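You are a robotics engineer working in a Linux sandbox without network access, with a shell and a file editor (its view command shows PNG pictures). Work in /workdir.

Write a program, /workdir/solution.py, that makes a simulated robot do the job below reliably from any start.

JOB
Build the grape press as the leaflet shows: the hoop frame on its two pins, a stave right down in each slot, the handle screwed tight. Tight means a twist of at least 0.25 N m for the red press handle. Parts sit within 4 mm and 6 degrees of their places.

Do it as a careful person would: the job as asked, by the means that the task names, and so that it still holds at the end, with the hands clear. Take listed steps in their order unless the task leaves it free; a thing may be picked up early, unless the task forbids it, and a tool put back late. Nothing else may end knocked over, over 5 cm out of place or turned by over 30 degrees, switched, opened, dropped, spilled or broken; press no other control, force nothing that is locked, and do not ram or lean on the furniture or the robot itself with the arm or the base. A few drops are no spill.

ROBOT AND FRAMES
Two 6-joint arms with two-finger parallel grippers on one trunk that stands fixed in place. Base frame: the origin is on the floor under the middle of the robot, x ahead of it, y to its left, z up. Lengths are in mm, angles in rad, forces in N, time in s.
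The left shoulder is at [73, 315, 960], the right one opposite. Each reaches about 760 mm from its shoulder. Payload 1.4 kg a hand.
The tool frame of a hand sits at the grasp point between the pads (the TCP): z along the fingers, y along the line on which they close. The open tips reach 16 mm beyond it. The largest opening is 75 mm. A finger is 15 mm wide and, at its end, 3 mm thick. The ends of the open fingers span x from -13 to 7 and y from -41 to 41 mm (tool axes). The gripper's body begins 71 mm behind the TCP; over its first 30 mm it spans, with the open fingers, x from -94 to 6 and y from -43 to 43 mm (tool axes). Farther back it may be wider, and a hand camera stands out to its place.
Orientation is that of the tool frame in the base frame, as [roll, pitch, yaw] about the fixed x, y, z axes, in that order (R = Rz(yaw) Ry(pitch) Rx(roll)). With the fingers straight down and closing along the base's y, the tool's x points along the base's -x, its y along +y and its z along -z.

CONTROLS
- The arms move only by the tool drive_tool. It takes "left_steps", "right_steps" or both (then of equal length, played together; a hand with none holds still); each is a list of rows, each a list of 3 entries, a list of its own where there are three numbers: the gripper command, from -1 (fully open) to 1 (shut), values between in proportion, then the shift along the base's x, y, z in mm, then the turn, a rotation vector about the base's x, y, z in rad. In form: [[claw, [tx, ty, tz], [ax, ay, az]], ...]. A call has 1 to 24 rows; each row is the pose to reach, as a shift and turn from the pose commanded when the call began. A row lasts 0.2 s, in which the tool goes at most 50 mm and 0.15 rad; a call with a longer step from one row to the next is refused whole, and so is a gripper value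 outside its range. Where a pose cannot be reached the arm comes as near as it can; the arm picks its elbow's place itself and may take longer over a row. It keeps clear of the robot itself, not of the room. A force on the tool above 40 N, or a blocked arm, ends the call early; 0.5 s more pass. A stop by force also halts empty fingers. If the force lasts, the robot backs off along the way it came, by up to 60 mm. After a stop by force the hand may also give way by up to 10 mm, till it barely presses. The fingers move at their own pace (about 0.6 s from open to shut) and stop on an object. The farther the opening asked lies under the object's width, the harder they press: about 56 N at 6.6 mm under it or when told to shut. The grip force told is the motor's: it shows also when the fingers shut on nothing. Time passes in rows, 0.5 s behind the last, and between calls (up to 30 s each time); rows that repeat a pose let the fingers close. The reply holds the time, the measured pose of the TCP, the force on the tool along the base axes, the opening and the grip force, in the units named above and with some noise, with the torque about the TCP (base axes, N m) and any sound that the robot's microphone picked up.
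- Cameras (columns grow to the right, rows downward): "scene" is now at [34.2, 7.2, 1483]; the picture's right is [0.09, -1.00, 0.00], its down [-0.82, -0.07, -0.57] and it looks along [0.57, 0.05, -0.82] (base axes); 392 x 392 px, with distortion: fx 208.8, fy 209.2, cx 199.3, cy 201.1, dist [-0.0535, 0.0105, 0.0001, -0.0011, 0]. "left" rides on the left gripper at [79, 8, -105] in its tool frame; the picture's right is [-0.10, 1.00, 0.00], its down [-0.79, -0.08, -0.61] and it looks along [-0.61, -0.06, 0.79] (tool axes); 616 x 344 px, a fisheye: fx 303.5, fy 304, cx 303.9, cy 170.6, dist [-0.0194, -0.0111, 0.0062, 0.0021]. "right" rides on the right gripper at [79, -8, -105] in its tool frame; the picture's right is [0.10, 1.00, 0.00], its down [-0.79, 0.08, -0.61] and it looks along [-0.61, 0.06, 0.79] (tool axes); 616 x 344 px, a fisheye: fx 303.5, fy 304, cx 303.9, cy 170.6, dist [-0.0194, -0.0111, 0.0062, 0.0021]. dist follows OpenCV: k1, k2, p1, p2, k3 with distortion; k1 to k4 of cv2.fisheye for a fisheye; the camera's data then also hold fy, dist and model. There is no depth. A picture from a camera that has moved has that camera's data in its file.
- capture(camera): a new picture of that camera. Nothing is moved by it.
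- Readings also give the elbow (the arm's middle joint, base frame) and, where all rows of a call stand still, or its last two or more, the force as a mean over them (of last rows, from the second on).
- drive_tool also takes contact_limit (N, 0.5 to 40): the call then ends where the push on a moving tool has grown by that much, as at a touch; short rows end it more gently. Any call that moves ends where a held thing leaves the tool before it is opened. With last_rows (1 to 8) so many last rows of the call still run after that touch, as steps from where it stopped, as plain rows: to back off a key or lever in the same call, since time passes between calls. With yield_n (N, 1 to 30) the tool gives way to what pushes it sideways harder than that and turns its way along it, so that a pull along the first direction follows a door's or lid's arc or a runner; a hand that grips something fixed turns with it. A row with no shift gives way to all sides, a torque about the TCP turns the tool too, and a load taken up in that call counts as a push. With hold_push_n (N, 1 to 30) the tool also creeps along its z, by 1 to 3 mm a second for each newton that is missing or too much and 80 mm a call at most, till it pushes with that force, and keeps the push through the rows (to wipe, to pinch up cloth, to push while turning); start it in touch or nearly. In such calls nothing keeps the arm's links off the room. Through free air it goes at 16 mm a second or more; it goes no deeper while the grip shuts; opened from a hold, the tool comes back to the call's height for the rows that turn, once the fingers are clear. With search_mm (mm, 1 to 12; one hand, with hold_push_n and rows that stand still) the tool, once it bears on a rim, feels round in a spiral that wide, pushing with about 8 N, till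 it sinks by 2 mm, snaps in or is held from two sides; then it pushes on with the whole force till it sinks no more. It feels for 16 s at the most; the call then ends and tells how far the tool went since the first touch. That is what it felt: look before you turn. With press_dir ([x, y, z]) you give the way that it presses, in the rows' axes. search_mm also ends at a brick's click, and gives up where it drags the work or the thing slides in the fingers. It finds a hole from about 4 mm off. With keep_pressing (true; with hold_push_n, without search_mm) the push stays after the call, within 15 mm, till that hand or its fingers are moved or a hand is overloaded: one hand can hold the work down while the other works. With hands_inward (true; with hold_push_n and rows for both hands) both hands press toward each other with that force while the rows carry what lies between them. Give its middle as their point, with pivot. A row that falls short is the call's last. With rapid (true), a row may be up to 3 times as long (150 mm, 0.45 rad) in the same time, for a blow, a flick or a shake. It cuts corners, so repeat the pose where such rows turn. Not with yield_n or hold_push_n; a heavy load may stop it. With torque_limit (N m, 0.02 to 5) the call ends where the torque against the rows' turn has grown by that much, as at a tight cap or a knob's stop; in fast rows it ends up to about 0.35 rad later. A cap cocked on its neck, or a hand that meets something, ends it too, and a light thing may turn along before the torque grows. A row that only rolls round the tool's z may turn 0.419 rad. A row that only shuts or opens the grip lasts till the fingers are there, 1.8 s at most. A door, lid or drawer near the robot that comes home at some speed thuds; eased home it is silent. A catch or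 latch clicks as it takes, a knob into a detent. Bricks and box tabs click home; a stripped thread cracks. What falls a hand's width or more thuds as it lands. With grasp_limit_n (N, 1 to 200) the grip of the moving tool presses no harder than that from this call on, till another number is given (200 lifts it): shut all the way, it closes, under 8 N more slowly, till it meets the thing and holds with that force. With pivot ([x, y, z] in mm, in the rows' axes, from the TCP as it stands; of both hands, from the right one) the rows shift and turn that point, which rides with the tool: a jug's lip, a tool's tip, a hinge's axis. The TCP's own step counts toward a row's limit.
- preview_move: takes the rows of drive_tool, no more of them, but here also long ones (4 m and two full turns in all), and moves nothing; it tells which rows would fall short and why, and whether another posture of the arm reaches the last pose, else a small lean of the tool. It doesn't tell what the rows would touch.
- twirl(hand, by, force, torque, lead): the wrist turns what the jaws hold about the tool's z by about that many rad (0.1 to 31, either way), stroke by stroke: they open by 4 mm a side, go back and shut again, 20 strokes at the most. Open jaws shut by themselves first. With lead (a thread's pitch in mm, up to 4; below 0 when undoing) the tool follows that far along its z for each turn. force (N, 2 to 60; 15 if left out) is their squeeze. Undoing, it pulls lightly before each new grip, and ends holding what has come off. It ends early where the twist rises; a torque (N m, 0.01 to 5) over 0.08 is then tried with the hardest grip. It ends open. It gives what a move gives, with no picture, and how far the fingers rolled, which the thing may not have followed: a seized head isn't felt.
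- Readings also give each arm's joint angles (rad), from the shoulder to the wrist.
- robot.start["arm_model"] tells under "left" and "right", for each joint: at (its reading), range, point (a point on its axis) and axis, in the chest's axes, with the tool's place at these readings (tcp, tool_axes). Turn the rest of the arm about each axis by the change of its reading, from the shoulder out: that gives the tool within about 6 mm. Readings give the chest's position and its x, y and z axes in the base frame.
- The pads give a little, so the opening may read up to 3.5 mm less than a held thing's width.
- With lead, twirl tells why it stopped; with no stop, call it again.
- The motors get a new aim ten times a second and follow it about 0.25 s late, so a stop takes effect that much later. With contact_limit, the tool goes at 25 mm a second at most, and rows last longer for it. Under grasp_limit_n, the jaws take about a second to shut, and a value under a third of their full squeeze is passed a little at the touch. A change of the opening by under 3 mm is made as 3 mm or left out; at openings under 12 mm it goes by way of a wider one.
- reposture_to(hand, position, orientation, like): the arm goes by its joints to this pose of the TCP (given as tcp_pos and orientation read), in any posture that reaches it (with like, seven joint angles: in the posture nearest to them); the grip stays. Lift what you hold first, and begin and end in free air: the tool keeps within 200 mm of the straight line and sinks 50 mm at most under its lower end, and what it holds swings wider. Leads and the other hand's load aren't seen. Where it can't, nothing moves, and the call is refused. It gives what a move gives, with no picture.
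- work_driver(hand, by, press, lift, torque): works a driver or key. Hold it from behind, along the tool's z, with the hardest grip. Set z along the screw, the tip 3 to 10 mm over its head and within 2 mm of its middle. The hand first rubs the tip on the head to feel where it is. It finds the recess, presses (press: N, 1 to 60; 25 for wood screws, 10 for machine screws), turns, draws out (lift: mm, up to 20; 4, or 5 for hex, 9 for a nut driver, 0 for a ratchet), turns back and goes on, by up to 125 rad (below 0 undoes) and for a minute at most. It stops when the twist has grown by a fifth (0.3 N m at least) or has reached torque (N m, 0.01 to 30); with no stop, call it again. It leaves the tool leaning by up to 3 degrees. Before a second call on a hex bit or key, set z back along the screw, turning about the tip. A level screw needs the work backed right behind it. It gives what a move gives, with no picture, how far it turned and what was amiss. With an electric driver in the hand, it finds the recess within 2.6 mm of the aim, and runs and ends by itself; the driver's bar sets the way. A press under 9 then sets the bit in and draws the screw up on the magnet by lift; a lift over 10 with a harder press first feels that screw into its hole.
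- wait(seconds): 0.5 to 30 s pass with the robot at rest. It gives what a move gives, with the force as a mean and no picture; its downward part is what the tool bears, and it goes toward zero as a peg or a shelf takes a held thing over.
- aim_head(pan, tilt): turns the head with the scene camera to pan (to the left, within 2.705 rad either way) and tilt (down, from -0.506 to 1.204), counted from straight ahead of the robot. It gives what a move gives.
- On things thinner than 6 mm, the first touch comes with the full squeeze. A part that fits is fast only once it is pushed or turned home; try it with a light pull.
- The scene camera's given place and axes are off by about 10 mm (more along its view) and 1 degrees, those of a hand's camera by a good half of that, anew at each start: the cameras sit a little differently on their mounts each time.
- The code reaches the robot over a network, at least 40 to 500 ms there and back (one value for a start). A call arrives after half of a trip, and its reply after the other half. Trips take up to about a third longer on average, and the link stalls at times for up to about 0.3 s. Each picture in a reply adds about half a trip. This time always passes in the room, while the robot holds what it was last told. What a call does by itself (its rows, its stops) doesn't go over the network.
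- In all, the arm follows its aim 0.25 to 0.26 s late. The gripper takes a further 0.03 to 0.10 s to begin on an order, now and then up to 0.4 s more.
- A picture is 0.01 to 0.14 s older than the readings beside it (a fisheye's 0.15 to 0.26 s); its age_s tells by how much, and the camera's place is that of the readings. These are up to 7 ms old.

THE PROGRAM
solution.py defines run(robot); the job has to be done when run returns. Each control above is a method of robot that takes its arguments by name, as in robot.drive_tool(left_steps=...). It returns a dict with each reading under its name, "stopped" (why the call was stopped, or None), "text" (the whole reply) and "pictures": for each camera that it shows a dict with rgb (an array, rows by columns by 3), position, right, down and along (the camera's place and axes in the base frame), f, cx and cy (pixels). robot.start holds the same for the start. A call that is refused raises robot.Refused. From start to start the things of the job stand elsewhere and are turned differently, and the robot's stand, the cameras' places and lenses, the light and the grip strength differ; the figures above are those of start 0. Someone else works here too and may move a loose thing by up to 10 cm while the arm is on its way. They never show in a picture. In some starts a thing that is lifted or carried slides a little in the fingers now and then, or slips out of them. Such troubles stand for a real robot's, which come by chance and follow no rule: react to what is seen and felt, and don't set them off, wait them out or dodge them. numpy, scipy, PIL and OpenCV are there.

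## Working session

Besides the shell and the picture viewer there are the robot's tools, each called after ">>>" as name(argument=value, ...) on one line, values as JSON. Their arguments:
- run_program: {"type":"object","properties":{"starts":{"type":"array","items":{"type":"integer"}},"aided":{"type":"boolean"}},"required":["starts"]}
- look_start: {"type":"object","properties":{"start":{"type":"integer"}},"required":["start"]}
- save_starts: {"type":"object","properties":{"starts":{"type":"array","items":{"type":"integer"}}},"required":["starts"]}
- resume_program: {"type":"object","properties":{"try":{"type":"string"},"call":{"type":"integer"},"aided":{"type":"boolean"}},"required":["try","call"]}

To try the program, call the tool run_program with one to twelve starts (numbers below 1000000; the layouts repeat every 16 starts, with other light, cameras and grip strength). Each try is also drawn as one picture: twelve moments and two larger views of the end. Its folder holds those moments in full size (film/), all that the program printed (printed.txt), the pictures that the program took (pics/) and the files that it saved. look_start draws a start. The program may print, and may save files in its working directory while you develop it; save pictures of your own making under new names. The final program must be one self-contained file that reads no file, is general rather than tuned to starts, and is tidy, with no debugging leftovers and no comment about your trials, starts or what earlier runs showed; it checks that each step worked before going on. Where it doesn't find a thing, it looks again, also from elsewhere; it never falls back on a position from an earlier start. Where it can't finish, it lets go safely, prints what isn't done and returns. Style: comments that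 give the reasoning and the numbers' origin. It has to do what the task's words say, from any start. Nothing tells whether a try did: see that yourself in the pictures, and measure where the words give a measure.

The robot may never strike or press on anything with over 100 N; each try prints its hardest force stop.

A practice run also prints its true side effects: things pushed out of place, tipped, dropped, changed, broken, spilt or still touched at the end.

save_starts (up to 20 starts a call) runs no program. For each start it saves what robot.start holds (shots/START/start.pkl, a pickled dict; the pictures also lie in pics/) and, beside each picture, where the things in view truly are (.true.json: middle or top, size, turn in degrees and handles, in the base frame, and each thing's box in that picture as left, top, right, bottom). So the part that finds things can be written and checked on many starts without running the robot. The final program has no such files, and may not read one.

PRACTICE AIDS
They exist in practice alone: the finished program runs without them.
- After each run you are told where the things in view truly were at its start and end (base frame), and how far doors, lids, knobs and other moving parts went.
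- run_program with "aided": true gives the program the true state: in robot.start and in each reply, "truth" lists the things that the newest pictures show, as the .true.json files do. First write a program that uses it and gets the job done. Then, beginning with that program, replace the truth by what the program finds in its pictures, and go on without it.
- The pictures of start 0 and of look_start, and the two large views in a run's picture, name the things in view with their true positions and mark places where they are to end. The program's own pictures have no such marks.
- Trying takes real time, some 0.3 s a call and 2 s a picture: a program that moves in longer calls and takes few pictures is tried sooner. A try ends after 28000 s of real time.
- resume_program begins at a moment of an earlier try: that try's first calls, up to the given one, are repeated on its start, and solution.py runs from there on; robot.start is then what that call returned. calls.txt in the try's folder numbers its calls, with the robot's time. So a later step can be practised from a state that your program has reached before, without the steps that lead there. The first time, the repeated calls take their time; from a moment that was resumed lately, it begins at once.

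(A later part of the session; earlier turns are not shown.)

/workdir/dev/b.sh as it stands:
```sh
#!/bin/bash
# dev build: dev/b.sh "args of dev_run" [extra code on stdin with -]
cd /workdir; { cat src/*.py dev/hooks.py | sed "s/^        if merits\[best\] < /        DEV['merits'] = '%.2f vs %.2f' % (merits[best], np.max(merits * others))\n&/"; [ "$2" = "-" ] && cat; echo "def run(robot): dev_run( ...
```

>>> run_program(starts=[228,229,230,231,232,233,234,235,236,237,238,239])

```text
start 228: the program ran to its end; ended at 1251 s after 636 calls; force stops 0; side effects: none; picture: runs/074_start228/film.png
truly, at the start (base frame, mm): grape press base middle [486.0, 107.0, 830.0], turned -86.0 degrees; steel strainer middle [620.0, -127.0, 751.0], turned -91.0 degrees; round pressing board middle [624.0, -309.0, 755.0], turned -78.0 degrees; pressing block middle [452.0, -318.0, 749.0], turned -40.0 degrees; pressing block middle [426.0, -90.0, 749.0], turned -104.0 degrees; pressing block middle [343.0, -77.0, 749.0], turned -91.0 degrees; brass thrust collar middle [427.0, -196.0, 751.0], turned 65.0 degrees; slotted hoop frame middle [503.0, 393.0, 782.0], turned -92.0 degrees; oak stave middle [321.0, 510.0, 802.0], turned -90.0 degrees; oak stave middle [321.0, 468.0, 802.0], turned -90.0 degrees; oak stave middle [321.0, 426.0, 802.0], turned -90.0 degrees; oak stave middle [321.0, 384.0, 802.0], turned -90.0 degrees; oak stave middle [321.0, 342.0, 802.0], turned -90.0 degrees; oak stave middle [321.0, 300.0, 802.0], turned -90.0 degrees; oak stave middle [373.0, 510.0, 802.0], turned -90.0 degrees; oak stave middle [373.0, 468.0, 802.0], turned -90.0 degrees
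truly, at the end (base frame, mm): grape press base middle [406.0, 88.0, 830.0], turned -84.0 degrees; steel strainer middle [415.0, 88.0, 785.0], turned -55.0 degrees; round pressing board middle [416.0, 89.0, 811.0], turned -34.0 degrees; pressing block middle [418.0, 91.0, 871.0], turned 95.0 degrees; pressing block middle [417.0, 88.0, 835.0], turned -82.0 degrees; pressing block middle [417.0, 90.0, 853.0], turned 6.0 degrees; brass thrust collar middle [415.0, 89.0, 891.0], turned 99.0 degrees; slotted hoop frame middle [417.0, 89.0, 816.0], turned -84.0 degrees; oak stave middle [424.0, 22.0, 832.0], turned -174.0 degrees; oak stave middle [479.0, 61.0, 832.0], turned -114.0 degrees; oak stave middle [472.0, 129.0, 832.0], turned 126.0 degrees; oak stave middle [410.0, 157.0, 832.0], turned -174.0 degrees; oak stave middle [354.0, 117.0, 832.0], turned -114.0 degrees; oak stave middle [362.0, 50.0, 832.0], turned -54.0 degrees; oak stave middle [456.0, 34.0, 832.0], turned -144.0 degrees; oak stave middle [484.0, 96.0, 832.0], turned -84.0 degrees
The press is built.

start 229: the program ran to its end; ended at 1538 s after 737 calls; force stops 0; side effects: none; picture: runs/074_start229/film.png
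truly, at the start (base frame, mm): grape press base middle [570.0, 1.0, 830.0], turned -180.0 degrees; steel strainer middle [619.0, -247.0, 751.0], turned 168.0 degrees; round pressing board middle [706.0, -440.0, 755.0], turned 52.0 degrees; pressing block middle [517.0, -194.0, 749.0], turned -92.0 degrees; pressing block middle [452.0, -208.0, 749.0], turned -85.0 degrees; pressing block middle [367.0, -199.0, 749.0], turned -76.0 degrees; brass thrust collar middle [408.0, -81.0, 751.0], turned 113.0 degrees; slotted hoop frame middle [604.0, 275.0, 782.0], turned -79.0 degrees; oak stave middle [417.0, 380.0, 802.0], turned -91.0 degrees; oak stave middle [417.0, 338.0, 802.0], turned -91.0 degrees; oak stave middle [417.0, 296.0, 802.0], turned -91.0 degrees; oak stave middle [416.0, 254.0, 802.0], turned -91.0 degrees; oak stave middle [416.0, 212.0, 802.0], turned -91.0 degrees; oak stave middle [415.0, 170.0, 802.0], turned -91.0 degrees; oak stave middle [469.0, 380.0, 802.0], turned -91.0 degrees; oak stave middle [469.0, 338.0, 802.0], turned -91.0 degrees
truly, at the end (base frame, mm): grape press base middle [447.0, 0.0, 830.0], turned 177.0 degrees; steel strainer middle [445.0, -11.0, 785.0], turned -157.0 degrees; round pressing board middle [446.0, -10.0, 811.0], turned 95.0 degrees; pressing block middle [445.0, -11.0, 835.0], turned 178.0 degrees; pressing block middle [447.0, -11.0, 853.0], turned -93.0 degrees; pressing block middle [447.0, -10.0, 871.0], turned -2.0 degrees; brass thrust collar middle [447.0, -12.0, 891.0], turned 109.0 degrees; slotted hoop frame middle [445.0, -11.0, 816.0], turned -3.0 degrees; oak stave middle [378.0, -8.0, 832.0], turned -93.0 degrees; oak stave middle [409.0, -68.0, 832.0], turned 147.0 degrees; oak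 stave middle [476.0, -72.0, 832.0], turned -153.0 degrees; oak stave middle [513.0, -15.0, 832.0], turned -93.0 degrees; oak stave middle [483.0, 46.0, 832.0], turned -33.0 degrees; oak stave middle [414.0, 49.0, 832.0], turned -153.0 degrees; oak stave middle [385.0, -42.0, 832.0], turned 117.0 degrees; oak stave middle [442.0, -79.0, 832.0], turned 177.0 degrees
The press is built.

start 230: the program ran to its end; ended at 1438 s after 729 calls; force stops 0; side effects: none; picture: runs/074_start230/film.png
truly, at the start (base frame, mm): grape press base middle [479.0, 3.0, 830.0], turned -87.0 degrees; steel strainer middle [622.0, -216.0, 751.0], turned -93.0 degrees; round pressing board middle [600.0, -350.0, 755.0], turned -90.0 degrees; pressing block middle [745.0, -374.0, 749.0], turned 125.0 degrees; pressing block middle [382.0, -182.0, 749.0], turned -94.0 degrees; pressing block middle [448.0, -310.0, 749.0], turned -82.0 degrees; brass thrust collar middle [515.0, -209.0, 751.0], turned 67.0 degrees; slotted hoop frame middle [566.0, 287.0, 782.0], turned -96.0 degrees; oak stave middle [371.0, 402.0, 802.0], turned -90.0 degrees; oak stave middle [371.0, 360.0, 802.0], turned -90.0 degrees; oak stave middle [371.0, 318.0, 802.0], turned -90.0 degrees; oak stave middle [371.0, 276.0, 802.0], turned -90.0 degrees; oak stave middle [371.0, 234.0, 802.0], turned -90.0 degrees; oak stave middle [371.0, 192.0, 802.0], turned -90.0 degrees; oak stave middle [423.0, 402.0, 802.0], turned -90.0 degrees; oak stave middle [423.0, 360.0, 802.0], turned -90.0 degrees
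truly, at the end (base frame, mm): grape press base middle [434.0, 11.0, 830.0], turned -91.0 degrees; steel strainer middle [443.0, 11.0, 785.0], turned -65.0 degrees; round pressing board middle [445.0, 12.0, 811.0], turned -48.0 degrees; pressing block middle [444.0, 10.0, 871.0], turned -90.0 degrees; pressing block middle [444.0, 12.0, 835.0], turned -90.0 degrees; pressing block middle [443.0, 12.0, 853.0], turned 0.0 degrees; brass thrust collar middle [444.0, 10.0, 891.0], turned 91.0 degrees; slotted hoop frame middle [444.0, 12.0, 816.0], turned -91.0 degrees; oak stave middle [443.0, -56.0, 832.0], turned 179.0 degrees; oak stave middle [502.0, -23.0, 832.0], turned -121.0 degrees; oak stave middle [503.0, 45.0, 832.0], turned -61.0 degrees; oak stave middle [445.0, 80.0, 832.0], turned 179.0 degrees; oak stave middle [386.0, 47.0, 832.0], turned -121.0 degrees; oak stave middle [385.0, -21.0, 832.0], turned -61.0 degrees; oak stave middle [477.0, -47.0, 832.0], turned -151.0 degrees; oak stave middle [512.0, 11.0, 832.0], turned -91.0 degrees
The press is built.

start 231: the program ran to its end; ended at 1219 s after 634 calls; force stops 0; side effects: none; picture: runs/074_start231/film.png
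truly, at the start (base frame, mm): grape press base middle [408.0, 57.0, 830.0], turned -88.0 degrees; steel strainer middle [536.0, -158.0, 751.0], turned 174.0 degrees; round pressing board middle [484.0, -389.0, 755.0], turned 129.0 degrees; pressing block middle [418.0, -136.0, 749.0], turned -83.0 degrees; pressing block middle [342.0, -186.0, 749.0], turned -107.0 degrees; pressing block middle [258.0, -170.0, 749.0], turned 64.0 degrees; brass thrust collar middle [456.0, -264.0, 751.0], turned -69.0 degrees; slotted hoop frame middle [490.0, 339.0, 782.0], turned -97.0 degrees; oak stave middle [263.0, 443.0, 802.0], turned -81.0 degrees; oak stave middle [269.0, 402.0, 802.0], turned -81.0 degrees; oak stave middle [276.0, 360.0, 802.0], turned -81.0 degrees; oak stave middle [282.0, 319.0, 802.0], turned -81.0 degrees; oak stave middle [288.0, 277.0, 802.0], turned -81.0 degrees; oak stave middle [295.0, 236.0, 802.0], turned -81.0 degrees; oak stave middle [315.0, 451.0, 802.0], turned -81.0 degrees; oak stave middle [321.0, 410.0, 802.0], turned -81.0 degrees
truly, at the end (base frame, mm): grape press base middle [408.0, 57.0, 830.0], turned -89.0 degrees; round pressing board middle [418.0, 57.0, 811.0], turned -173.0 degrees; pressing block middle [418.0, 58.0, 835.0], turned -89.0 degrees; pressing block middle [418.0, 59.0, 853.0], turned -180.0 degrees; pressing block middle [420.0, 57.0, 871.0], turned 91.0 degrees; brass thrust collar middle [419.0, 58.0, 891.0], turned -28.0 degrees; slotted hoop frame middle [419.0, 58.0, 816.0], turned -89.0 degrees; oak stave middle [421.0, -10.0, 832.0], turned -179.0 degrees; oak stave middle [478.0, 25.0, 832.0], turned -119.0 degrees; oak stave middle [477.0, 93.0, 832.0], turned -58.0 degrees; oak stave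 middle [417.0, 126.0, 832.0], turned -178.0 degrees; oak stave middle [359.0, 90.0, 832.0], turned -118.0 degrees; oak stave middle [361.0, 23.0, 832.0], turned -58.0 degrees; oak stave middle [455.0, 0.0, 832.0], turned -149.0 degrees; oak stave middle [487.0, 60.0, 832.0], turned -89.0 degrees; oak stave middle [451.0, 118.0, 832.0], turned 151.0 degrees
The press is built.

start 232: the program ran to its end; ended at 1461 s after 778 calls; force stops 0; side effects: none; picture: runs/074_start232/film.png
truly, at the start (base frame, mm): grape press base middle [584.0, 41.0, 830.0], turned -92.0 degrees; steel strainer middle [594.0, -207.0, 751.0], turned -77.0 degrees; round pressing board middle [620.0, -389.0, 755.0], turned -74.0 degrees; pressing block middle [441.0, -275.0, 749.0], turned -46.0 degrees; pressing block middle [453.0, -162.0, 749.0], turned -115.0 degrees; pressing block middle [384.0, -103.0, 749.0], turned -92.0 degrees; brass thrust collar middle [489.0, -405.0, 751.0], turned 98.0 degrees; slotted hoop frame middle [588.0, 312.0, 782.0], turned -87.0 degrees; oak stave middle [371.0, 436.0, 802.0], turned -86.0 degrees; oak stave middle [374.0, 394.0, 802.0], turned -86.0 degrees; oak stave middle [377.0, 352.0, 802.0], turned -86.0 degrees; oak stave middle [380.0, 310.0, 802.0], turned -86.0 degrees; oak stave middle [384.0, 268.0, 802.0], turned -86.0 degrees; oak stave middle [387.0, 226.0, 802.0], turned -86.0 degrees; oak stave middle [423.0, 440.0, 802.0], turned -86.0 degrees; oak stave middle [426.0, 398.0, 802.0], turned -86.0 degrees
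truly, at the end (base frame, mm): grape press base middle [436.0, 20.0, 830.0], turned -88.0 degrees; steel strainer middle [446.0, 20.0, 785.0], turned -43.0 degrees; round pressing board middle [447.0, 20.0, 811.0], turned -19.0 degrees; pressing block middle [447.0, 21.0, 853.0], turned 2.0 degrees; pressing block middle [447.0, 21.0, 835.0], turned -87.0 degrees; pressing block middle [448.0, 19.0, 871.0], turned -89.0 degrees; brass thrust collar middle [448.0, 20.0, 891.0], turned 149.0 degrees; slotted hoop frame middle [447.0, 21.0, 816.0], turned -88.0 degrees; oak stave middle [448.0, -47.0, 832.0], turned -178.0 degrees; oak stave middle [506.0, -12.0, 832.0], turned -118.0 degrees; oak stave middle [504.0, 57.0, 832.0], turned -58.0 degrees; oak stave middle [445.0, 89.0, 832.0], turned -178.0 degrees; oak stave middle [387.0, 53.0, 832.0], turned -118.0 degrees; oak stave middle [389.0, -15.0, 832.0], turned -58.0 degrees; oak stave middle [482.0, -37.0, 832.0], turned -148.0 degrees; oak stave middle [514.0, 23.0, 832.0], turned -88.0 degrees
strainer: stopped in row 6 (right hand): the held thing left the tool; the commanded pose is now the measured one
block 1: stopped in row 6 (right hand): the held thing left the tool; the commanded pose is now the measured one
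stave 1: stopped in row 5 (left hand): the held thing left the tool; the commanded pose is now the measured one
handle: stopped in row 5 (right hand): the held thing left the tool; the commanded pose is now the measured one
The press is built.

start 233: the program ran to its end; ended at 1626 s after 665 calls; force stops 0; side effects: none; picture: runs/074_start233/film.png
truly, at the start (base frame, mm): grape press base middle [409.0, -409.0, 830.0], turned -135.0 degrees; steel strainer middle [376.0, -654.0, 751.0], turned 42.0 degrees; round pressing board middle [282.0, -786.0, 755.0], turned 148.0 degrees; pressing block middle [252.0, -551.0, 749.0], turned 120.0 degrees; pressing block middle [122.0, -516.0, 749.0], turned 8.0 degrees; pressing block middle [253.0, -324.0, 749.0], turned -141.0 degrees; brass thrust collar middle [183.0, -636.0, 751.0], turned -36.0 degrees; slotted hoop frame middle [642.0, -267.0, 782.0], turned -152.0 degrees; oak stave middle [588.0, -17.0, 802.0], turned -132.0 degrees; oak stave middle [560.0, -49.0, 802.0], turned -132.0 degrees; oak stave middle [532.0, -80.0, 802.0], turned -132.0 degrees; oak stave middle [504.0, -111.0, 802.0], turned -132.0 degrees; oak stave middle [476.0, -142.0, 802.0], turned -132.0 degrees; oak stave middle [448.0, -174.0, 802.0], turned -132.0 degrees; oak stave middle [627.0, -52.0, 802.0], turned -132.0 degrees; oak stave middle [599.0, -83.0, 802.0], turned -132.0 degrees
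truly, at the end (base frame, mm): grape press base middle [410.0, -409.0, 830.0], turned -135.0 degrees; steel strainer middle [417.0, -416.0, 785.0], turned 61.0 degrees; round pressing board middle [416.0, -416.0, 811.0], turned -156.0 degrees; pressing block middle [417.0, -416.0, 853.0], turned 135.0 degrees; pressing block middle [417.0, -415.0, 871.0], turned 45.0 degrees; pressing block middle [417.0, -415.0, 835.0], turned 46.0 degrees; brass thrust collar middle [417.0, -416.0, 891.0], turned 25.0 degrees; slotted hoop frame middle [418.0, -417.0, 816.0], turned -135.0 degrees; oak stave middle [370.0, -465.0, 832.0], turned 135.0 degrees; oak stave middle [400.0, -482.0, 832.0], turned 165.0 degrees; oak stave middle [466.0, -465.0, 832.0], turned -135.0 degrees; oak stave middle [484.0, -399.0, 832.0], turned 105.0 degrees; oak stave middle [435.0, -351.0, 832.0], turned 165.0 degrees; oak stave middle [352.0, -399.0, 832.0], turned -105.0 degrees; oak stave middle [370.0, -369.0, 832.0], turned -135.0 degrees; oak stave middle [435.0, -482.0, 832.0], turned -165.0 degrees
The press is built.

start 234: the program ran to its end; ended at 1462 s after 769 calls; force stops 0; side effects: none; picture: runs/074_start234/film.png
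truly, at the start (base frame, mm): grape press base middle [527.0, -7.0, 830.0], turned -96.0 degrees; steel strainer middle [620.0, -208.0, 751.0], turned -97.0 degrees; round pressing board middle [702.0, -409.0, 755.0], turned -30.0 degrees; pressing block middle [499.0, -209.0, 749.0], turned -93.0 degrees; pressing block middle [434.0, -223.0, 749.0], turned -90.0 degrees; pressing block middle [350.0, -171.0, 749.0], turned 88.0 degrees; brass thrust collar middle [543.0, -335.0, 751.0], turned -169.0 degrees; slotted hoop frame middle [606.0, 295.0, 782.0], turned -95.0 degrees; oak stave middle [408.0, 384.0, 802.0], turned -90.0 degrees; oak stave middle [408.0, 342.0, 802.0], turned -90.0 degrees; oak stave middle [407.0, 300.0, 802.0], turned -90.0 degrees; oak stave middle [407.0, 258.0, 802.0], turned -90.0 degrees; oak stave middle [407.0, 216.0, 802.0], turned -90.0 degrees; oak stave middle [407.0, 174.0, 802.0], turned -90.0 degrees; oak stave middle [460.0, 384.0, 802.0], turned -90.0 degrees; oak stave middle [460.0, 342.0, 802.0], turned -90.0 degrees
truly, at the end (base frame, mm): grape press base middle [430.0, 11.0, 830.0], turned -98.0 degrees; steel strainer middle [440.0, 9.0, 785.0], turned -77.0 degrees; round pressing board middle [440.0, 9.0, 811.0], turned 7.0 degrees; pressing block middle [441.0, 10.0, 853.0], turned 172.0 degrees; pressing block middle [442.0, 8.0, 871.0], turned -98.0 degrees; pressing block middle [441.0, 9.0, 835.0], turned 82.0 degrees; brass thrust collar middle [442.0, 9.0, 891.0], turned -127.0 degrees; slotted hoop frame middle [441.0, 9.0, 816.0], turned -98.0 degrees; oak stave middle [432.0, -58.0, 832.0], turned 172.0 degrees; oak stave middle [495.0, -33.0, 832.0], turned -128.0 degrees; oak stave middle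 [504.0, 35.0, 832.0], turned -68.0 degrees; oak stave middle [483.0, 63.0, 832.0], turned -38.0 degrees; oak stave middle [387.0, 51.0, 832.0], turned -128.0 degrees; oak stave middle [378.0, -16.0, 832.0], turned -68.0 degrees; oak stave middle [467.0, -54.0, 832.0], turned -158.0 degrees; oak stave middle [508.0, 0.0, 832.0], turned -98.0 degrees
stave 9: the stave is not in the fingers as it was
The press is built.

start 235: the program ran to its end; ended at 1502 s after 755 calls; force stops 0; side effects: none; picture: runs/074_start235/film.png
truly, at the start (base frame, mm): grape press base middle [586.0, -104.0, 830.0], turned -98.0 degrees; steel strainer middle [670.0, -305.0, 751.0], turned -90.0 degrees; round pressing board middle [757.0, -455.0, 755.0], turned 54.0 degrees; pressing block middle [554.0, -309.0, 749.0], turned -83.0 degrees; pressing block middle [498.0, -295.0, 749.0], turned -90.0 degrees; pressing block middle [420.0, -299.0, 749.0], turned 100.0 degrees; brass thrust collar middle [622.0, -464.0, 751.0], turned -73.0 degrees; slotted hoop frame middle [655.0, 157.0, 782.0], turned -95.0 degrees; oak stave middle [461.0, 312.0, 802.0], turned -93.0 degrees; oak stave middle [458.0, 270.0, 802.0], turned -93.0 degrees; oak stave middle [456.0, 228.0, 802.0], turned -93.0 degrees; oak stave middle [454.0, 186.0, 802.0], turned -93.0 degrees; oak stave middle [452.0, 144.0, 802.0], turned -93.0 degrees; oak stave middle [450.0, 102.0, 802.0], turned -93.0 degrees; oak stave middle [512.0, 309.0, 802.0], turned -93.0 degrees; oak stave middle [510.0, 267.0, 802.0], turned -93.0 degrees
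truly, at the end (base frame, mm): grape press base middle [482.0, -61.0, 830.0], turned -105.0 degrees; steel strainer middle [491.0, -63.0, 785.0], turned -65.0 degrees; round pressing board middle [491.0, -64.0, 811.0], turned 77.0 degrees; pressing block middle [493.0, -65.0, 871.0], turned 73.0 degrees; pressing block middle [493.0, -63.0, 835.0], turned -105.0 degrees; pressing block middle [493.0, -62.0, 853.0], turned 165.0 degrees; brass thrust collar middle [491.0, -64.0, 891.0], turned -24.0 degrees; slotted hoop frame middle [493.0, -63.0, 816.0], turned -105.0 degrees; oak stave middle [510.0, -129.0, 832.0], turned -165.0 degrees; oak stave middle [559.0, -81.0, 832.0], turned -105.0 degrees; oak stave middle [475.0, -129.0, 832.0], turned -15.0 degrees; oak stave middle [541.0, -15.0, 832.0], turned -45.0 degrees; oak stave middle [445.0, -15.0, 832.0], turned -135.0 degrees; oak stave middle [428.0, -80.0, 832.0], turned -75.0 degrees; oak stave middle [541.0, -111.0, 832.0], turned -135.0 degrees; oak stave middle [559.0, -46.0, 832.0], turned -75.0 degrees
The press is built.

start 236: the program ran to its end; ended at 1431 s after 729 calls; force stops 0; side effects: none; picture: runs/074_start236/film.png
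truly, at the start (base frame, mm): grape press base middle [476.0, -50.0, 830.0], turned -90.0 degrees; steel strainer middle [555.0, -268.0, 751.0], turned -88.0 degrees; round pressing board middle [640.0, -463.0, 755.0], turned -24.0 degrees; pressing block middle [659.0, -28.0, 749.0], turned -63.0 degrees; pressing block middle [394.0, -265.0, 749.0], turned -115.0 degrees; pressing block middle [308.0, -72.0, 749.0], turned 93.0 degrees; brass thrust collar middle [678.0, -342.0, 751.0], turned -121.0 degrees; slotted hoop frame middle [554.0, 218.0, 782.0], turned -93.0 degrees; oak stave middle [354.0, 343.0, 802.0], turned -95.0 degrees; oak stave middle [350.0, 302.0, 802.0], turned -95.0 degrees; oak stave middle [347.0, 260.0, 802.0], turned -95.0 degrees; oak stave middle [343.0, 218.0, 802.0], turned -95.0 degrees; oak stave middle [340.0, 176.0, 802.0], turned -95.0 degrees; oak stave middle [336.0, 134.0, 802.0], turned -95.0 degrees; oak stave middle [405.0, 339.0, 802.0], turned -95.0 degrees; oak stave middle [402.0, 297.0, 802.0], turned -95.0 degrees
truly, at the end (base frame, mm): grape press base middle [408.0, -37.0, 830.0], turned -93.0 degrees; round pressing board middle [420.0, -37.0, 811.0], turned 31.0 degrees; pressing block middle [418.0, -36.0, 871.0], turned -93.0 degrees; pressing block middle [420.0, -38.0, 835.0], turned -93.0 degrees; pressing block middle [420.0, -37.0, 853.0], turned -2.0 degrees; brass thrust collar middle [418.0, -38.0, 891.0], turned -80.0 degrees; slotted hoop frame middle [420.0, -37.0, 816.0], turned -93.0 degrees; oak stave middle [416.0, -105.0, 832.0], turned 177.0 degrees; oak stave middle [477.0, -74.0, 832.0], turned -123.0 degrees; oak stave middle [481.0, -7.0, 832.0], turned -63.0 degrees; oak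 stave middle [424.0, 31.0, 832.0], turned 177.0 degrees; oak stave middle [363.0, 0.0, 832.0], turned -123.0 degrees; oak stave middle [359.0, -68.0, 832.0], turned -63.0 degrees; oak stave middle [451.0, -98.0, 832.0], turned -153.0 degrees; oak stave middle [488.0, -41.0, 832.0], turned -93.0 degrees; oak stave middle [457.0, 20.0, 832.0], turned -33.0 degrees
The press is built.

start 237: the program ran to its end; ended at 1131 s after 533 calls; force stops 0; side effects: none; picture: runs/074_start237/film.png
truly, at the start (base frame, mm): grape press base middle [530.0, 59.0, 830.0], turned -93.0 degrees; steel strainer middle [606.0, -188.0, 751.0], turned 96.0 degrees; round pressing board middle [595.0, -357.0, 755.0], turned -180.0 degrees; pressing block middle [483.0, -143.0, 749.0], turned -92.0 degrees; pressing block middle [396.0, -157.0, 749.0], turned -73.0 degrees; pressing block middle [313.0, -83.0, 749.0], turned -95.0 degrees; brass thrust collar middle [355.0, -254.0, 751.0], turned 13.0 degrees; slotted hoop frame middle [565.0, 329.0, 782.0], turned -91.0 degrees; oak stave middle [321.0, 440.0, 802.0], turned -87.0 degrees; oak stave middle [324.0, 398.0, 802.0], turned -87.0 degrees; oak stave middle [326.0, 356.0, 802.0], turned -87.0 degrees; oak stave middle [328.0, 314.0, 802.0], turned -87.0 degrees; oak stave middle [331.0, 272.0, 802.0], turned -87.0 degrees; oak stave middle [333.0, 230.0, 802.0], turned -87.0 degrees; oak stave middle [373.0, 443.0, 802.0], turned -87.0 degrees; oak stave middle [375.0, 401.0, 802.0], turned -87.0 degrees
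truly, at the end (base frame, mm): grape press base middle [418.0, 55.0, 830.0], turned -95.0 degrees; steel strainer middle [427.0, 54.0, 785.0], turned 123.0 degrees; round pressing board middle [428.0, 54.0, 811.0], turned -136.0 degrees; pressing block middle [429.0, 54.0, 853.0], turned 174.0 degrees; pressing block middle [427.0, 53.0, 871.0], turned -91.0 degrees; pressing block middle [427.0, 55.0, 835.0], turned -94.0 degrees; brass thrust collar middle [355.0, -254.0, 751.0], turned 13.0 degrees; slotted hoop frame middle [429.0, 55.0, 816.0], turned -95.0 degrees; oak stave middle [321.0, 440.0, 802.0], turned -87.0 degrees; oak stave middle [324.0, 398.0, 802.0], turned -87.0 degrees; oak stave middle [326.0, 356.0, 802.0], turned -87.0 degrees; oak stave middle [328.0, 314.0, 802.0], turned -87.0 degrees; oak stave middle [331.0, 272.0, 802.0], turned -87.0 degrees; oak stave middle [333.0, 230.0, 802.0], turned -87.0 degrees; oak stave middle [373.0, 443.0, 802.0], turned -87.0 degrees; oak stave middle [375.0, 401.0, 802.0], turned -87.0 degrees
block 2: stopped in row 6 (right hand): the held thing left the tool; the commanded pose is now the measured one
block 2: stopped in row 7 (right hand): the held thing left the tool; the commanded pose is now the measured one
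frame: stopped in row 5 (left hand): the held thing left the tool; the commanded pose is now the measured one
blocks in line: the base does not stay put
blocks in line: the base does not stay put
blocks in line: the base does not stay put
blocks in line: the base does not stay put
blocks in line: the base does not stay put
blocks in line: the base does not stay put
blocks in line: the base does not stay put
blocks in line: the base does not stay put
Not done: blocks in line, stave 1, stave 2, stave 3, stave 4, stave 5, stave 6, stave 7, stave 8, stave 9, stave 10, stave 11, stave 12, blocks in line, collar, handle, handle tight

start 238: the program ran to its end; ended at 1363 s after 636 calls; force stops 0; side effects: none; picture: runs/074_start238/film.png
truly, at the start (base frame, mm): grape press base middle [432.0, 37.0, 830.0], turned -93.0 degrees; steel strainer middle [542.0, -160.0, 751.0], turned -82.0 degrees; round pressing board middle [545.0, -349.0, 755.0], turned -174.0 degrees; pressing block middle [409.0, -160.0, 749.0], turned -84.0 degrees; pressing block middle [321.0, -154.0, 749.0], turned -82.0 degrees; pressing block middle [402.0, -280.0, 749.0], turned -168.0 degrees; brass thrust collar middle [361.0, -407.0, 751.0], turned -58.0 degrees; slotted hoop frame middle [501.0, 317.0, 782.0], turned -92.0 degrees; oak stave middle [263.0, 455.0, 802.0], turned -77.0 degrees; oak stave middle [272.0, 414.0, 802.0], turned -77.0 degrees; oak stave middle [281.0, 374.0, 802.0], turned -77.0 degrees; oak stave middle [291.0, 333.0, 802.0], turned -77.0 degrees; oak stave middle [300.0, 292.0, 802.0], turned -77.0 degrees; oak stave middle [309.0, 251.0, 802.0], turned -77.0 degrees; oak stave middle [314.0, 467.0, 802.0], turned -77.0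 degrees; oak stave middle [323.0, 426.0, 802.0], turned -77.0 degrees
truly, at the end (base frame, mm): grape press base middle [432.0, 37.0, 830.0], turned -94.0 degrees; round pressing board middle [443.0, 37.0, 811.0], turned -121.0 degrees; pressing block middle [443.0, 38.0, 835.0], turned -94.0 degrees; pressing block middle [443.0, 37.0, 853.0], turned -3.0 degrees; pressing block middle [443.0, 37.0, 871.0], turned -92.0 degrees; brass thrust collar middle [441.0, 37.0, 891.0], turned 9.0 degrees; slotted hoop frame middle [443.0, 37.0, 816.0], turned -93.0 degrees; oak stave middle [439.0, -31.0, 832.0], turned 176.0 degrees; oak stave middle [500.0, -1.0, 832.0], turned -124.0 degrees; oak stave middle [504.0, 67.0, 832.0], turned 117.0 degrees; oak stave middle [448.0, 105.0, 832.0], turned -3.0 degrees; oak stave middle [387.0, 75.0, 832.0], turned -124.0 degrees; oak stave middle [383.0, 7.0, 832.0], turned -63.0 degrees; oak stave middle [474.0, -24.0, 832.0], turned -154.0 degrees; oak stave middle [511.0, 33.0, 832.0], turned -94.0 degrees; oak stave middle [481.0, 94.0, 832.0], turned 146.0 degrees
The press is built.

start 239: the program ran to its end; ended at 1436 s after 743 calls; force stops 0; side effects: none; picture: runs/074_start239/film.png
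truly, at the start (base frame, mm): grape press base middle [520.0, 97.0, 830.0], turned -96.0 degrees; steel strainer middle [633.0, -109.0, 751.0], turned -96.0 degrees; round pressing board middle [665.0, -349.0, 755.0], turned 72.0 degrees; pressing block middle [552.0, -234.0, 749.0], turned -172.0 degrees; pressing block middle [496.0, -93.0, 749.0], turned -127.0 degrees; pressing block middle [389.0, -116.0, 749.0], turned -73.0 degrees; brass thrust collar middle [386.0, -243.0, 751.0], turned 110.0 degrees; slotted hoop frame middle [605.0, 374.0, 782.0], turned -96.0 degrees; oak stave middle [385.0, 529.0, 802.0], turned -88.0 degrees; oak stave middle [387.0, 487.0, 802.0], turned -88.0 degrees; oak stave middle [388.0, 445.0, 802.0], turned -88.0 degrees; oak stave middle [389.0, 403.0, 802.0], turned -88.0 degrees; oak stave middle [390.0, 361.0, 802.0], turned -88.0 degrees; oak stave middle [391.0, 319.0, 802.0], turned -88.0 degrees; oak stave middle [437.0, 530.0, 802.0], turned -88.0 degrees; oak stave middle [439.0, 488.0, 802.0], turned -88.0 degrees
truly, at the end (base frame, mm): grape press base middle [429.0, 74.0, 830.0], turned -95.0 degrees; round pressing board middle [439.0, 73.0, 811.0], turned 117.0 degrees; pressing block middle [441.0, 73.0, 871.0], turned -95.0 degrees; pressing block middle [440.0, 73.0, 835.0], turned -95.0 degrees; pressing block middle [441.0, 73.0, 853.0], turned -5.0 degrees; brass thrust collar middle [441.0, 72.0, 891.0], turned 144.0 degrees; slotted hoop frame middle [440.0, 74.0, 816.0], turned 85.0 degrees; oak stave middle [434.0, 6.0, 832.0], turned 175.0 degrees; oak stave middle [495.0, 35.0, 832.0], turned -125.0 degrees; oak stave middle [501.0, 103.0, 832.0], turned -65.0 degrees; oak stave middle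 [446.0, 141.0, 832.0], turned 175.0 degrees; oak stave middle [384.0, 112.0, 832.0], turned -125.0 degrees; oak stave middle [378.0, 45.0, 832.0], turned -65.0 degrees; oak stave middle [468.0, 12.0, 832.0], turned -155.0 degrees; oak stave middle [507.0, 68.0, 832.0], turned -95.0 degrees; oak stave middle [478.0, 129.0, 832.0], turned 145.0 degrees
frame: stopped in row 8 (left hand): the held thing left the tool; the commanded pose is now the measured one
stave 1: stopped in row 4 (left hand): the held thing left the tool; the commanded pose is now the measured one
The press is built.
```

```bash
cd /workdir; cp solution.py /tmp/solution_074.py; ls runs/074_start237; tail -150 runs/074_start237/calls.txt | cut -c1-150 | head -90; ls runs/074_start237/pics | grep png | tail -70 | tr '\n' ' '
```

```text
calls.txt
film
film.png
pics
printed.txt
solution.py
384 804.0 s drive_tool
385 807.6 s drive_tool
386 807.7 s capture
387 808.4 s capture
388 809.1 s capture
389 814.6 s drive_tool
390 814.7 s capture
391 814.8 s capture
392 820.4 s drive_tool
393 820.5 s capture
394 827.0 s drive_tool
395 827.1 s capture
396 827.2 s capture
397 832.8 s drive_tool
398 832.8 s capture
399 839.2 s drive_tool
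400 839.2 s capture
401 839.4 s capture
402 845.0 s drive_tool
403 845.0 s capture
404 851.4 s drive_tool
405 851.4 s capture
406 851.6 s capture
407 857.1 s drive_tool
408 857.2 s capture
409 859.0 s drive_tool
410 862.2 s drive_tool
411 865.2 s drive_tool
412 865.3 s capture
413 866.0 s capture
414 870.0 s drive_tool
415 873.5 s drive_tool
416 873.6 s capture
417 874.3 s capture
418 875.1 s capture
419 880.6 s drive_tool
420 880.7 s capture
421 880.8 s capture
422 886.4 s drive_tool
423 886.5 s capture
424 892.7 s drive_tool
425 892.8 s capture
426 892.9 s capture
427 898.5 s drive_tool
428 898.6 s capture
429 904.9 s drive_tool
430 905.0 s capture
431 905.2 s capture
432 910.8 s drive_tool
433 910.8 s capture
434 917.2 s drive_tool
435 917.3 s capture
436 917.4 s capture
437 923.0 s drive_tool
438 923.0 s capture
439 924.9 s drive_tool
440 928.1 s drive_tool
441 931.1 s drive_tool
442 931.2 s capture
443 932.0 s capture
444 935.9 s drive_tool
445 939.5 s drive_tool
446 939.6 s capture
447 940.2 s capture
448 940.8 s capture
449 946.3 s drive_tool
450 946.4 s capture
451 946.5 s capture
452 950.0 s drive_tool
453 953.0 s drive_tool
454 953.1 s capture
455 959.5 s drive_tool
456 959.6 s capture
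457 959.7 s capture
458 963.1 s drive_tool
459 966.1 s drive_tool
460 966.1 s capture
461 972.4 s drive_tool
462 972.4 s capture
463 972.6 s capture
464 978.1 s drive_tool
465 978.2 s capture
466 984.6 s drive_tool
467 984.7 s capture
468 984.8 s capture
469 990.4 s drive_tool
470 990.4 s capture
471 992.3 s drive_tool
472 995.5 s drive_tool
473 998.5 s drive_tool
453_left.png 455_left.png 459_scene.png 460_left.png 463_left.png 464_left.png 465_left.png 467_left.png 468_left.png 470_left.png 472_left.png 473_left.png 475_left.png 477_left.png 478_left.png 480_left.png 483_left.png 484_left.png 486_left.png 490_scene.png 491_left.png 494_left.png 495_left.png 496_left.png 498_left.png 499_left.png 502_left.png 504_left.png 505_left.png 508_left.png 510_left.png 511_left.png 513_left.png 516_left.png 517_left.png 519_left.png 523_scene.png 524_left.png 527_left.png 528_left.png 529_left.png 531_left.png 532_left.png 534_left.png 536_left.png 537_left.png 539_left.png 541_left.png 542_left.png 544_left.png 546_left.png 547_left.png 550_left.png 554_scene.png 555_left.png 558_left.png 559_left.png 560_left.png 562_left.png 563_left.png 565_left.png 567_left.png 568_left.png 570_left.png 572_left.png 573_left.png 575_left.png 577_left.png 578_left.png 581_left.png 
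```

View /workdir/runs/074_start237/film.png

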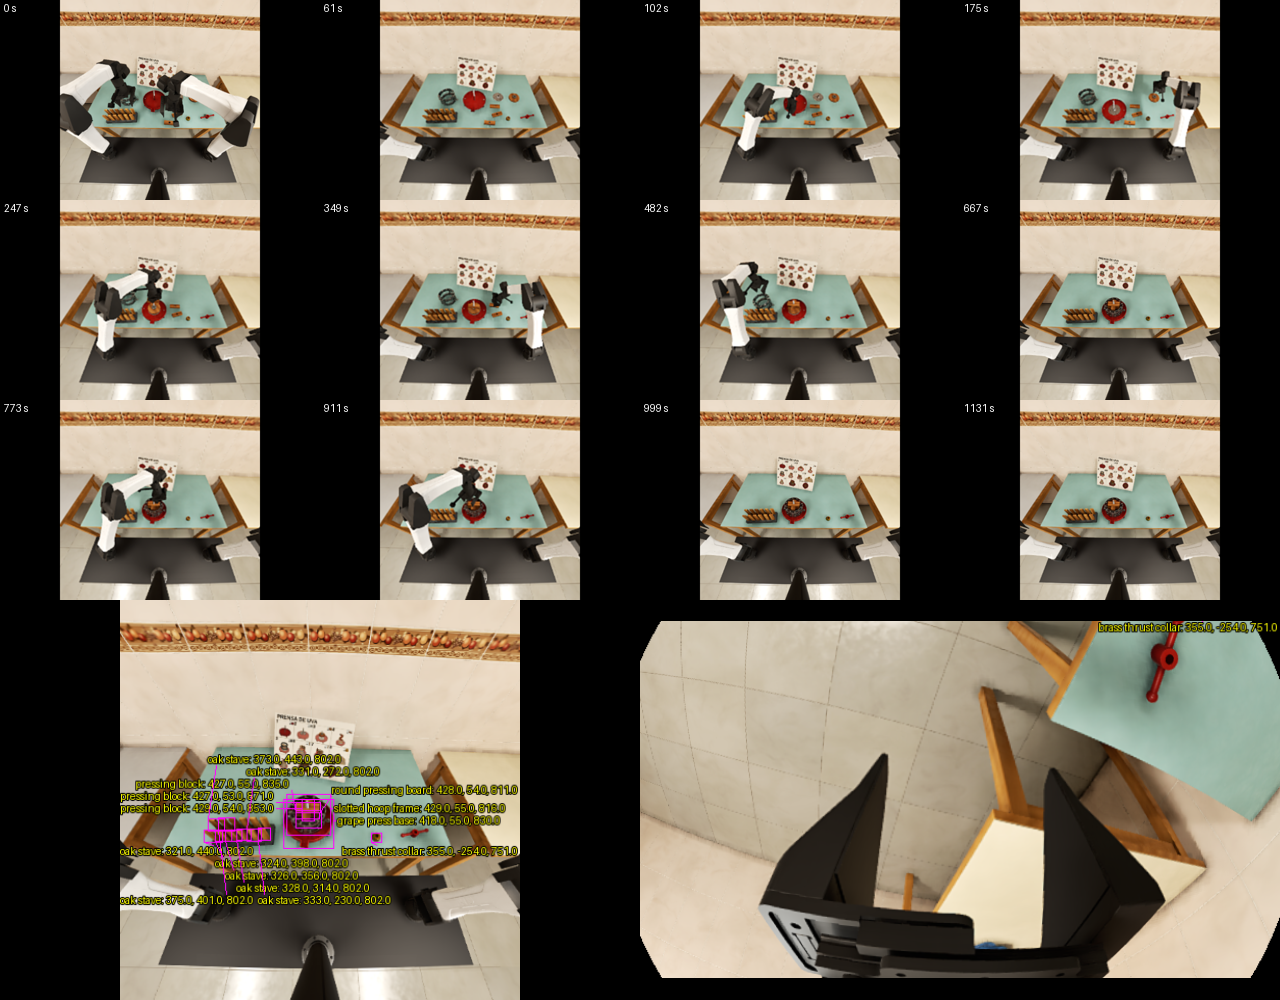

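```bash
cd /workdir; python - <<'E'
import cv2,numpy as np
ims=[cv2.imread(f'runs/074_start237/pics/{n}_left.png') for n in (465,467,470,498)]
cv2.imwrite('dev/m.png',np.vstack([np.hstack(ims[:2]),np.hstack(ims[2:])]))
E
cat runs/074_start237/pics/467_left.json; cat dev/hooks.py | head -80
```

```text
{"position": [442.6, 126.8, 1015.0], "right": [0.9776, -0.1923, 0.086], "down": [-0.181, -0.5581, 0.8098], "along": [-0.1077, -0.8072, -0.5804], "f": 303.5, "cx": 303.9, "cy": 170.6, "fy": 304.0, "dist": [-0.0194, -0.0111, 0.0062, 0.0021], "model": "fisheye", "age_s": 0.228}

# ================= development hooks (not part of the final program) =================
import pickle, time, os, sys, traceback, io
np.set_printoptions(precision=1, suppress=True, linewidth=200)
DEV = dict(fits=[], n=0, robot=None, calls=0, truth=None, clock=0.0, log=open('log.txt', 'w'))
def say(*a):
    print('%6.1f c%d' % (DEV['clock'], DEV['calls']), *a, file=DEV['log'], flush=True)
_print = print
def print(*a, **k):
    if 'file' not in k: say('PRINT', *a)
    _print(*a, **k)
class Spy:
    def __init__(s, robot): s.r = robot; s.start = robot.start; s.Refused = robot.Refused
    def __getattr__(s, name):
        f = getattr(s.r, name)
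        def g(**k):
            r = f(**k); DEV['calls'] += 1; DEV['clock'] = r.get('clock', DEV['clock']); DEV['reply'] = r if 'left_force' in r else DEV.get('reply')
            if r.get('truth'): DEV['truth'] = r['truth']
            DEV['fresh'] = r.get('truth')
            if name == 'capture':
                pic = dict(r['pictures'][k['camera']]); DEV['pic'] = pic
            if 'out of reach' in r.get('text', ''): say('SHORT', [l for l in r['text'].split('\n') if 'out of reach' in l])
            if r.get('stopped') or 'sound' in r or 'heard' in r.get('text', ''): say('REPLY', name, str(r.get('stopped'))[:60], [(r[s + '_tcp_pos'], r[s + '_force']) for s in ('left', 'right') if s + '_steps' in k], {k: v for k, v in r.items() if 'sound' in k or 'heard' in k}, [l for l in r['text'].split('\n') if 'heard' in l or 'sound' in l])
            return r
        return g
def dev_draw(view, bodies, screens, s=2):
    im = cv2.resize(view.rgb[:, :, ::-1], None, fx=s, fy=s, interpolation=cv2.INTER_CUBIC); im = (255 * (im / 255.) ** .75).astype(np.uint8)
    for b in bodies:
        P, _ = visible_edges(view, b, screens)
        for u in view.project(apply(b.T, P)): cv2.circle(im, (int(((u[0] + .5) * s - .5) * 16), int(((u[1] + .5) * s - .5) * 16)), 14, (0, 255, 0) if b.match > 0.45 else (255, 0, 255), -1, cv2.LINE_AA, 4)
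    return np.ascontiguousarray(im[::-1, ::-1]) if view.fisheye else im
class Pick(pickle.Pickler):
    def persistent_id(s, o):
        if isinstance(o, Spy): return 'robot'
        if isinstance(o, Shape):
            return next(('shape ' + k for k, v in SHAPES.items() if v is o), 'hand')
        if isinstance(o, type) and globals().get(o.__name__) is o and o.__module__ == World.__module__: return 'class ' + o.__name__
        if isinstance(o, np.ndarray) and o.size > 100000: return 'none'
class Unpick(pickle.Unpickler):
    def persistent_load(s, k):
        if k == 'robot': return DEV['robot']
        if k == 'hand': return hand_shape(OPEN)
        if k == 'none': return None
        return SHAPES[k[6:]] if k.startswith('shape') else globals()[k[6:]]
def dump(o, fn):
    with open(fn, 'wb') as f: Pick(f).dump(o)
def dev_true(b, s, a):
    tr = DEV.get('fresh') or []; B = [t for t in tr if 'base' in t['name']]; S = [t for t in tr if 'oak stave' in t['name'] and np.linalg.norm(np.array(t['centre']) - s.middle) < 30]
    if not (B and S): return []
    yaw = np.radians(B[0][[k for k in B[0] if 'turn' in k or 'yaw' in k][0]]); c = np.array(B[0]['centre']) + 11.0 * toward(yaw + np.pi / 2); c[2] = 740
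    return ['TRUE mid', rot_z(-a - yaw) @ (np.array(S[0]['centre']) - c) - [68, 0, 176], 'tilt', S[0].get('tilt'), 'yaw %.0f' % wrap(S[0][[k for k in S[0] if 'turn' in k or 'yaw' in k][0]] - np.degrees(yaw + a) - 90, 180)]
_look, _measure, _settle, _slide, _choose, _open = World.look, World.measure, Arm.settle, Arm.slide, choose_grip, Arm.open_to
def look(self, arm, *singles, **k):
    DEV['n'] += 1; DEV['m'] = []
    view, seen = _look(self, arm, *singles, **k)
    os.makedirs('ov', exist_ok=True)
    cv2.imwrite('ov/%03d.jpg' % DEV['n'], dev_draw(view, self.bodies, self.screens()))
    say('look', DEV['n'], arm.side if arm else 'scene', ' '.join(DEV['m']))
    if singles and singles[0].kind == 'stave' and singles[0].parent in self.arms and self.all('base'):
        b, s = self.one('base'), singles[0]; p = apply(inv(b.T), s.at); a = np.round(bearing(p) / (np.pi / 6)) * np.pi / 6
        if np.hypot(*p[:2]) < 100:
            say('  foot r/t/z', rot_z(-a) @ p - [68, 0, 118], 'mid', rot_z(-a) @ apply(inv(b.T), s.middle) - [68, 0, 176], 'yaw %.1f' % np.degrees(wrap(s.yaw - b.yaw - a - np.pi / 2, np.pi)), *dev_true(b, s, a))
    return view, seen
_try = World.try_fit
def try_fit(self, view, group):
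    r = _try(self, view, group); DEV['fits'].append((r[0], sum(x.seen for x in group), [(x.seen, x.match) for x in group])); return r
World.try_fit = try_fit
def measure(self, view, group, *a, **k):
    DEV['fits'] = []; b = group[0]; T0 = inv(view.T) @ b.T; ok = _measure(self, view, group, *a, **k); s = step_between(view.T @ T0, b.T)
    f = DEV['fits']; wide = int(len(f) > 1 and f[1][0] > max(f[0][0], .4) + .06)
    DEV.setdefault('m', []).append('%s%s:%s%.2f/%d(%.1f,%.1f)' % ('' if ok else '!', b.kind[:4].replace('hand', b.kind[:5]), '%.2f>>' % f[0][0] if wide else '', f[wide][0], f[wide][1], np.linalg.norm(s[:3]), np.degrees(np.linalg.norm(s[3:]))))
    return ok
def settle(self, T, *a, **k):
    c = DEV['calls']; _settle(self, T, *a, **k); s = step_between(self.T, T)
    say('  settle', self.side, DEV['calls'] - c, 'at', self.at, 'miss', s[:3], s[3:] * 1e3, 'lag', (self.aim - self.q) * 1e3)
def slide(self, by, *a, **k):
    r = _slide(self, by, *a, **k); say('  slide', np.array(by), 'short', r, 'F', DEV['reply'][self.side + '_force'], 'lag', (self.aim - self.q) * 1e3); return r
def open_to(self, w):
    _open(self, w); say('  grip', w, '->', self.width, 'at', self.at)
```

View /workdir/dev/m.png

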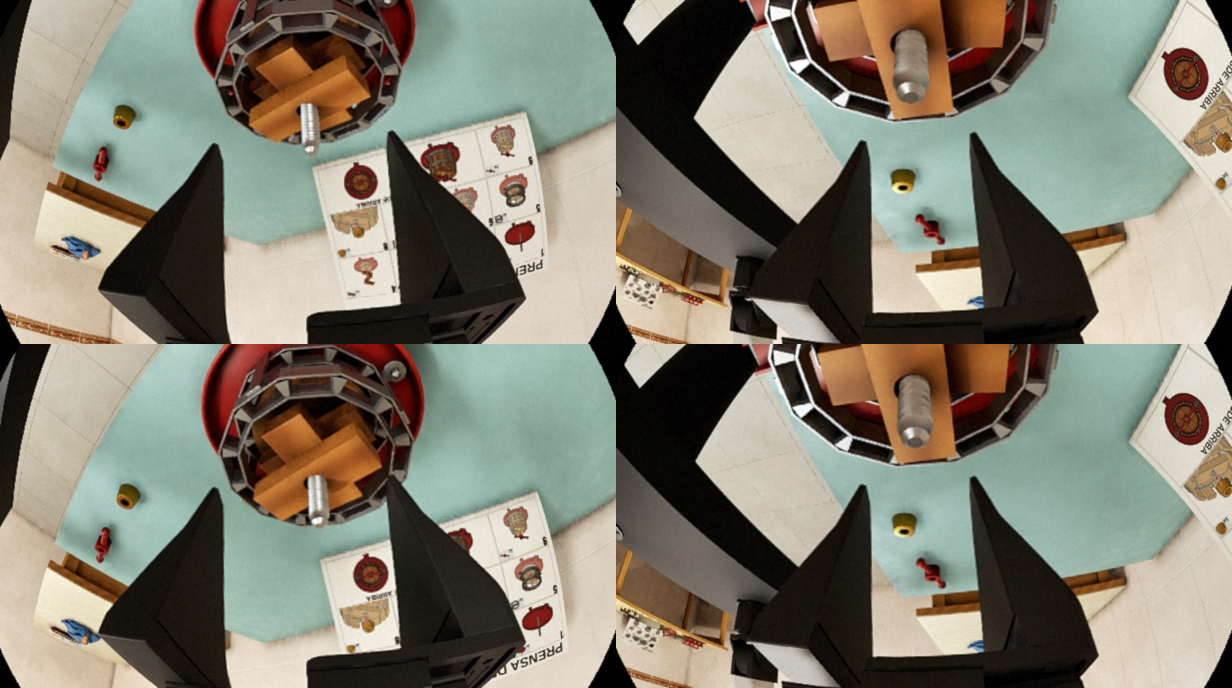

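```bash
cd /workdir; dev/b.sh "last=8"; tail -1 solution.py
```

```text
def run(robot): dev_run(robot, last=8)
```

>>> run_program(starts=[237])

```text
start 237: the program ran to its end; ended at 505 s after 258 calls; force stops 0; side effects: none; picture: runs/075_start237/film.png
truly, at the start (base frame, mm): grape press base middle [530.0, 59.0, 830.0], turned -93.0 degrees; steel strainer middle [606.0, -188.0, 751.0], turned 96.0 degrees; round pressing board middle [595.0, -357.0, 755.0], turned -180.0 degrees; pressing block middle [483.0, -143.0, 749.0], turned -92.0 degrees; pressing block middle [396.0, -157.0, 749.0], turned -73.0 degrees; pressing block middle [313.0, -83.0, 749.0], turned -95.0 degrees; brass thrust collar middle [355.0, -254.0, 751.0], turned 13.0 degrees; slotted hoop frame middle [565.0, 329.0, 782.0], turned -91.0 degrees; oak stave middle [321.0, 440.0, 802.0], turned -87.0 degrees; oak stave middle [324.0, 398.0, 802.0], turned -87.0 degrees; oak stave middle [326.0, 356.0, 802.0], turned -87.0 degrees; oak stave middle [328.0, 314.0, 802.0], turned -87.0 degrees; oak stave middle [331.0, 272.0, 802.0], turned -87.0 degrees; oak stave middle [333.0, 230.0, 802.0], turned -87.0 degrees; oak stave middle [373.0, 443.0, 802.0], turned -87.0 degrees; oak stave middle [375.0, 401.0, 802.0], turned -87.0 degrees
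truly, at the end (base frame, mm): grape press base middle [439.0, 38.0, 830.0], turned -92.0 degrees; steel strainer middle [449.0, 37.0, 785.0], turned 123.0 degrees; round pressing board middle [449.0, 37.0, 811.0], turned -138.0 degrees; pressing block middle [450.0, 39.0, 853.0], turned 177.0 degrees; pressing block middle [451.0, 38.0, 871.0], turned -96.0 degrees; pressing block middle [450.0, 37.0, 835.0], turned -92.0 degrees; brass thrust collar middle [355.0, -254.0, 751.0], turned 13.0 degrees; slotted hoop frame middle [450.0, 38.0, 816.0], turned -92.0 degrees; oak stave middle [326.0, 356.0, 802.0], turned -87.0 degrees; oak stave middle [328.0, 314.0, 802.0], turned -87.0 degrees; oak stave middle [331.0, 272.0, 802.0], turned -87.0 degrees; oak stave middle [333.0, 230.0, 802.0], turned -87.0 degrees; oak stave middle [380.0, 317.0, 802.0], turned -87.0 degrees; oak stave middle [383.0, 275.0, 802.0], turned -87.0 degrees; oak stave middle [385.0, 233.0, 802.0], turned -87.0 degrees; red press handle middle [373.0, -435.0, 753.0], turned 102.0 degrees
```

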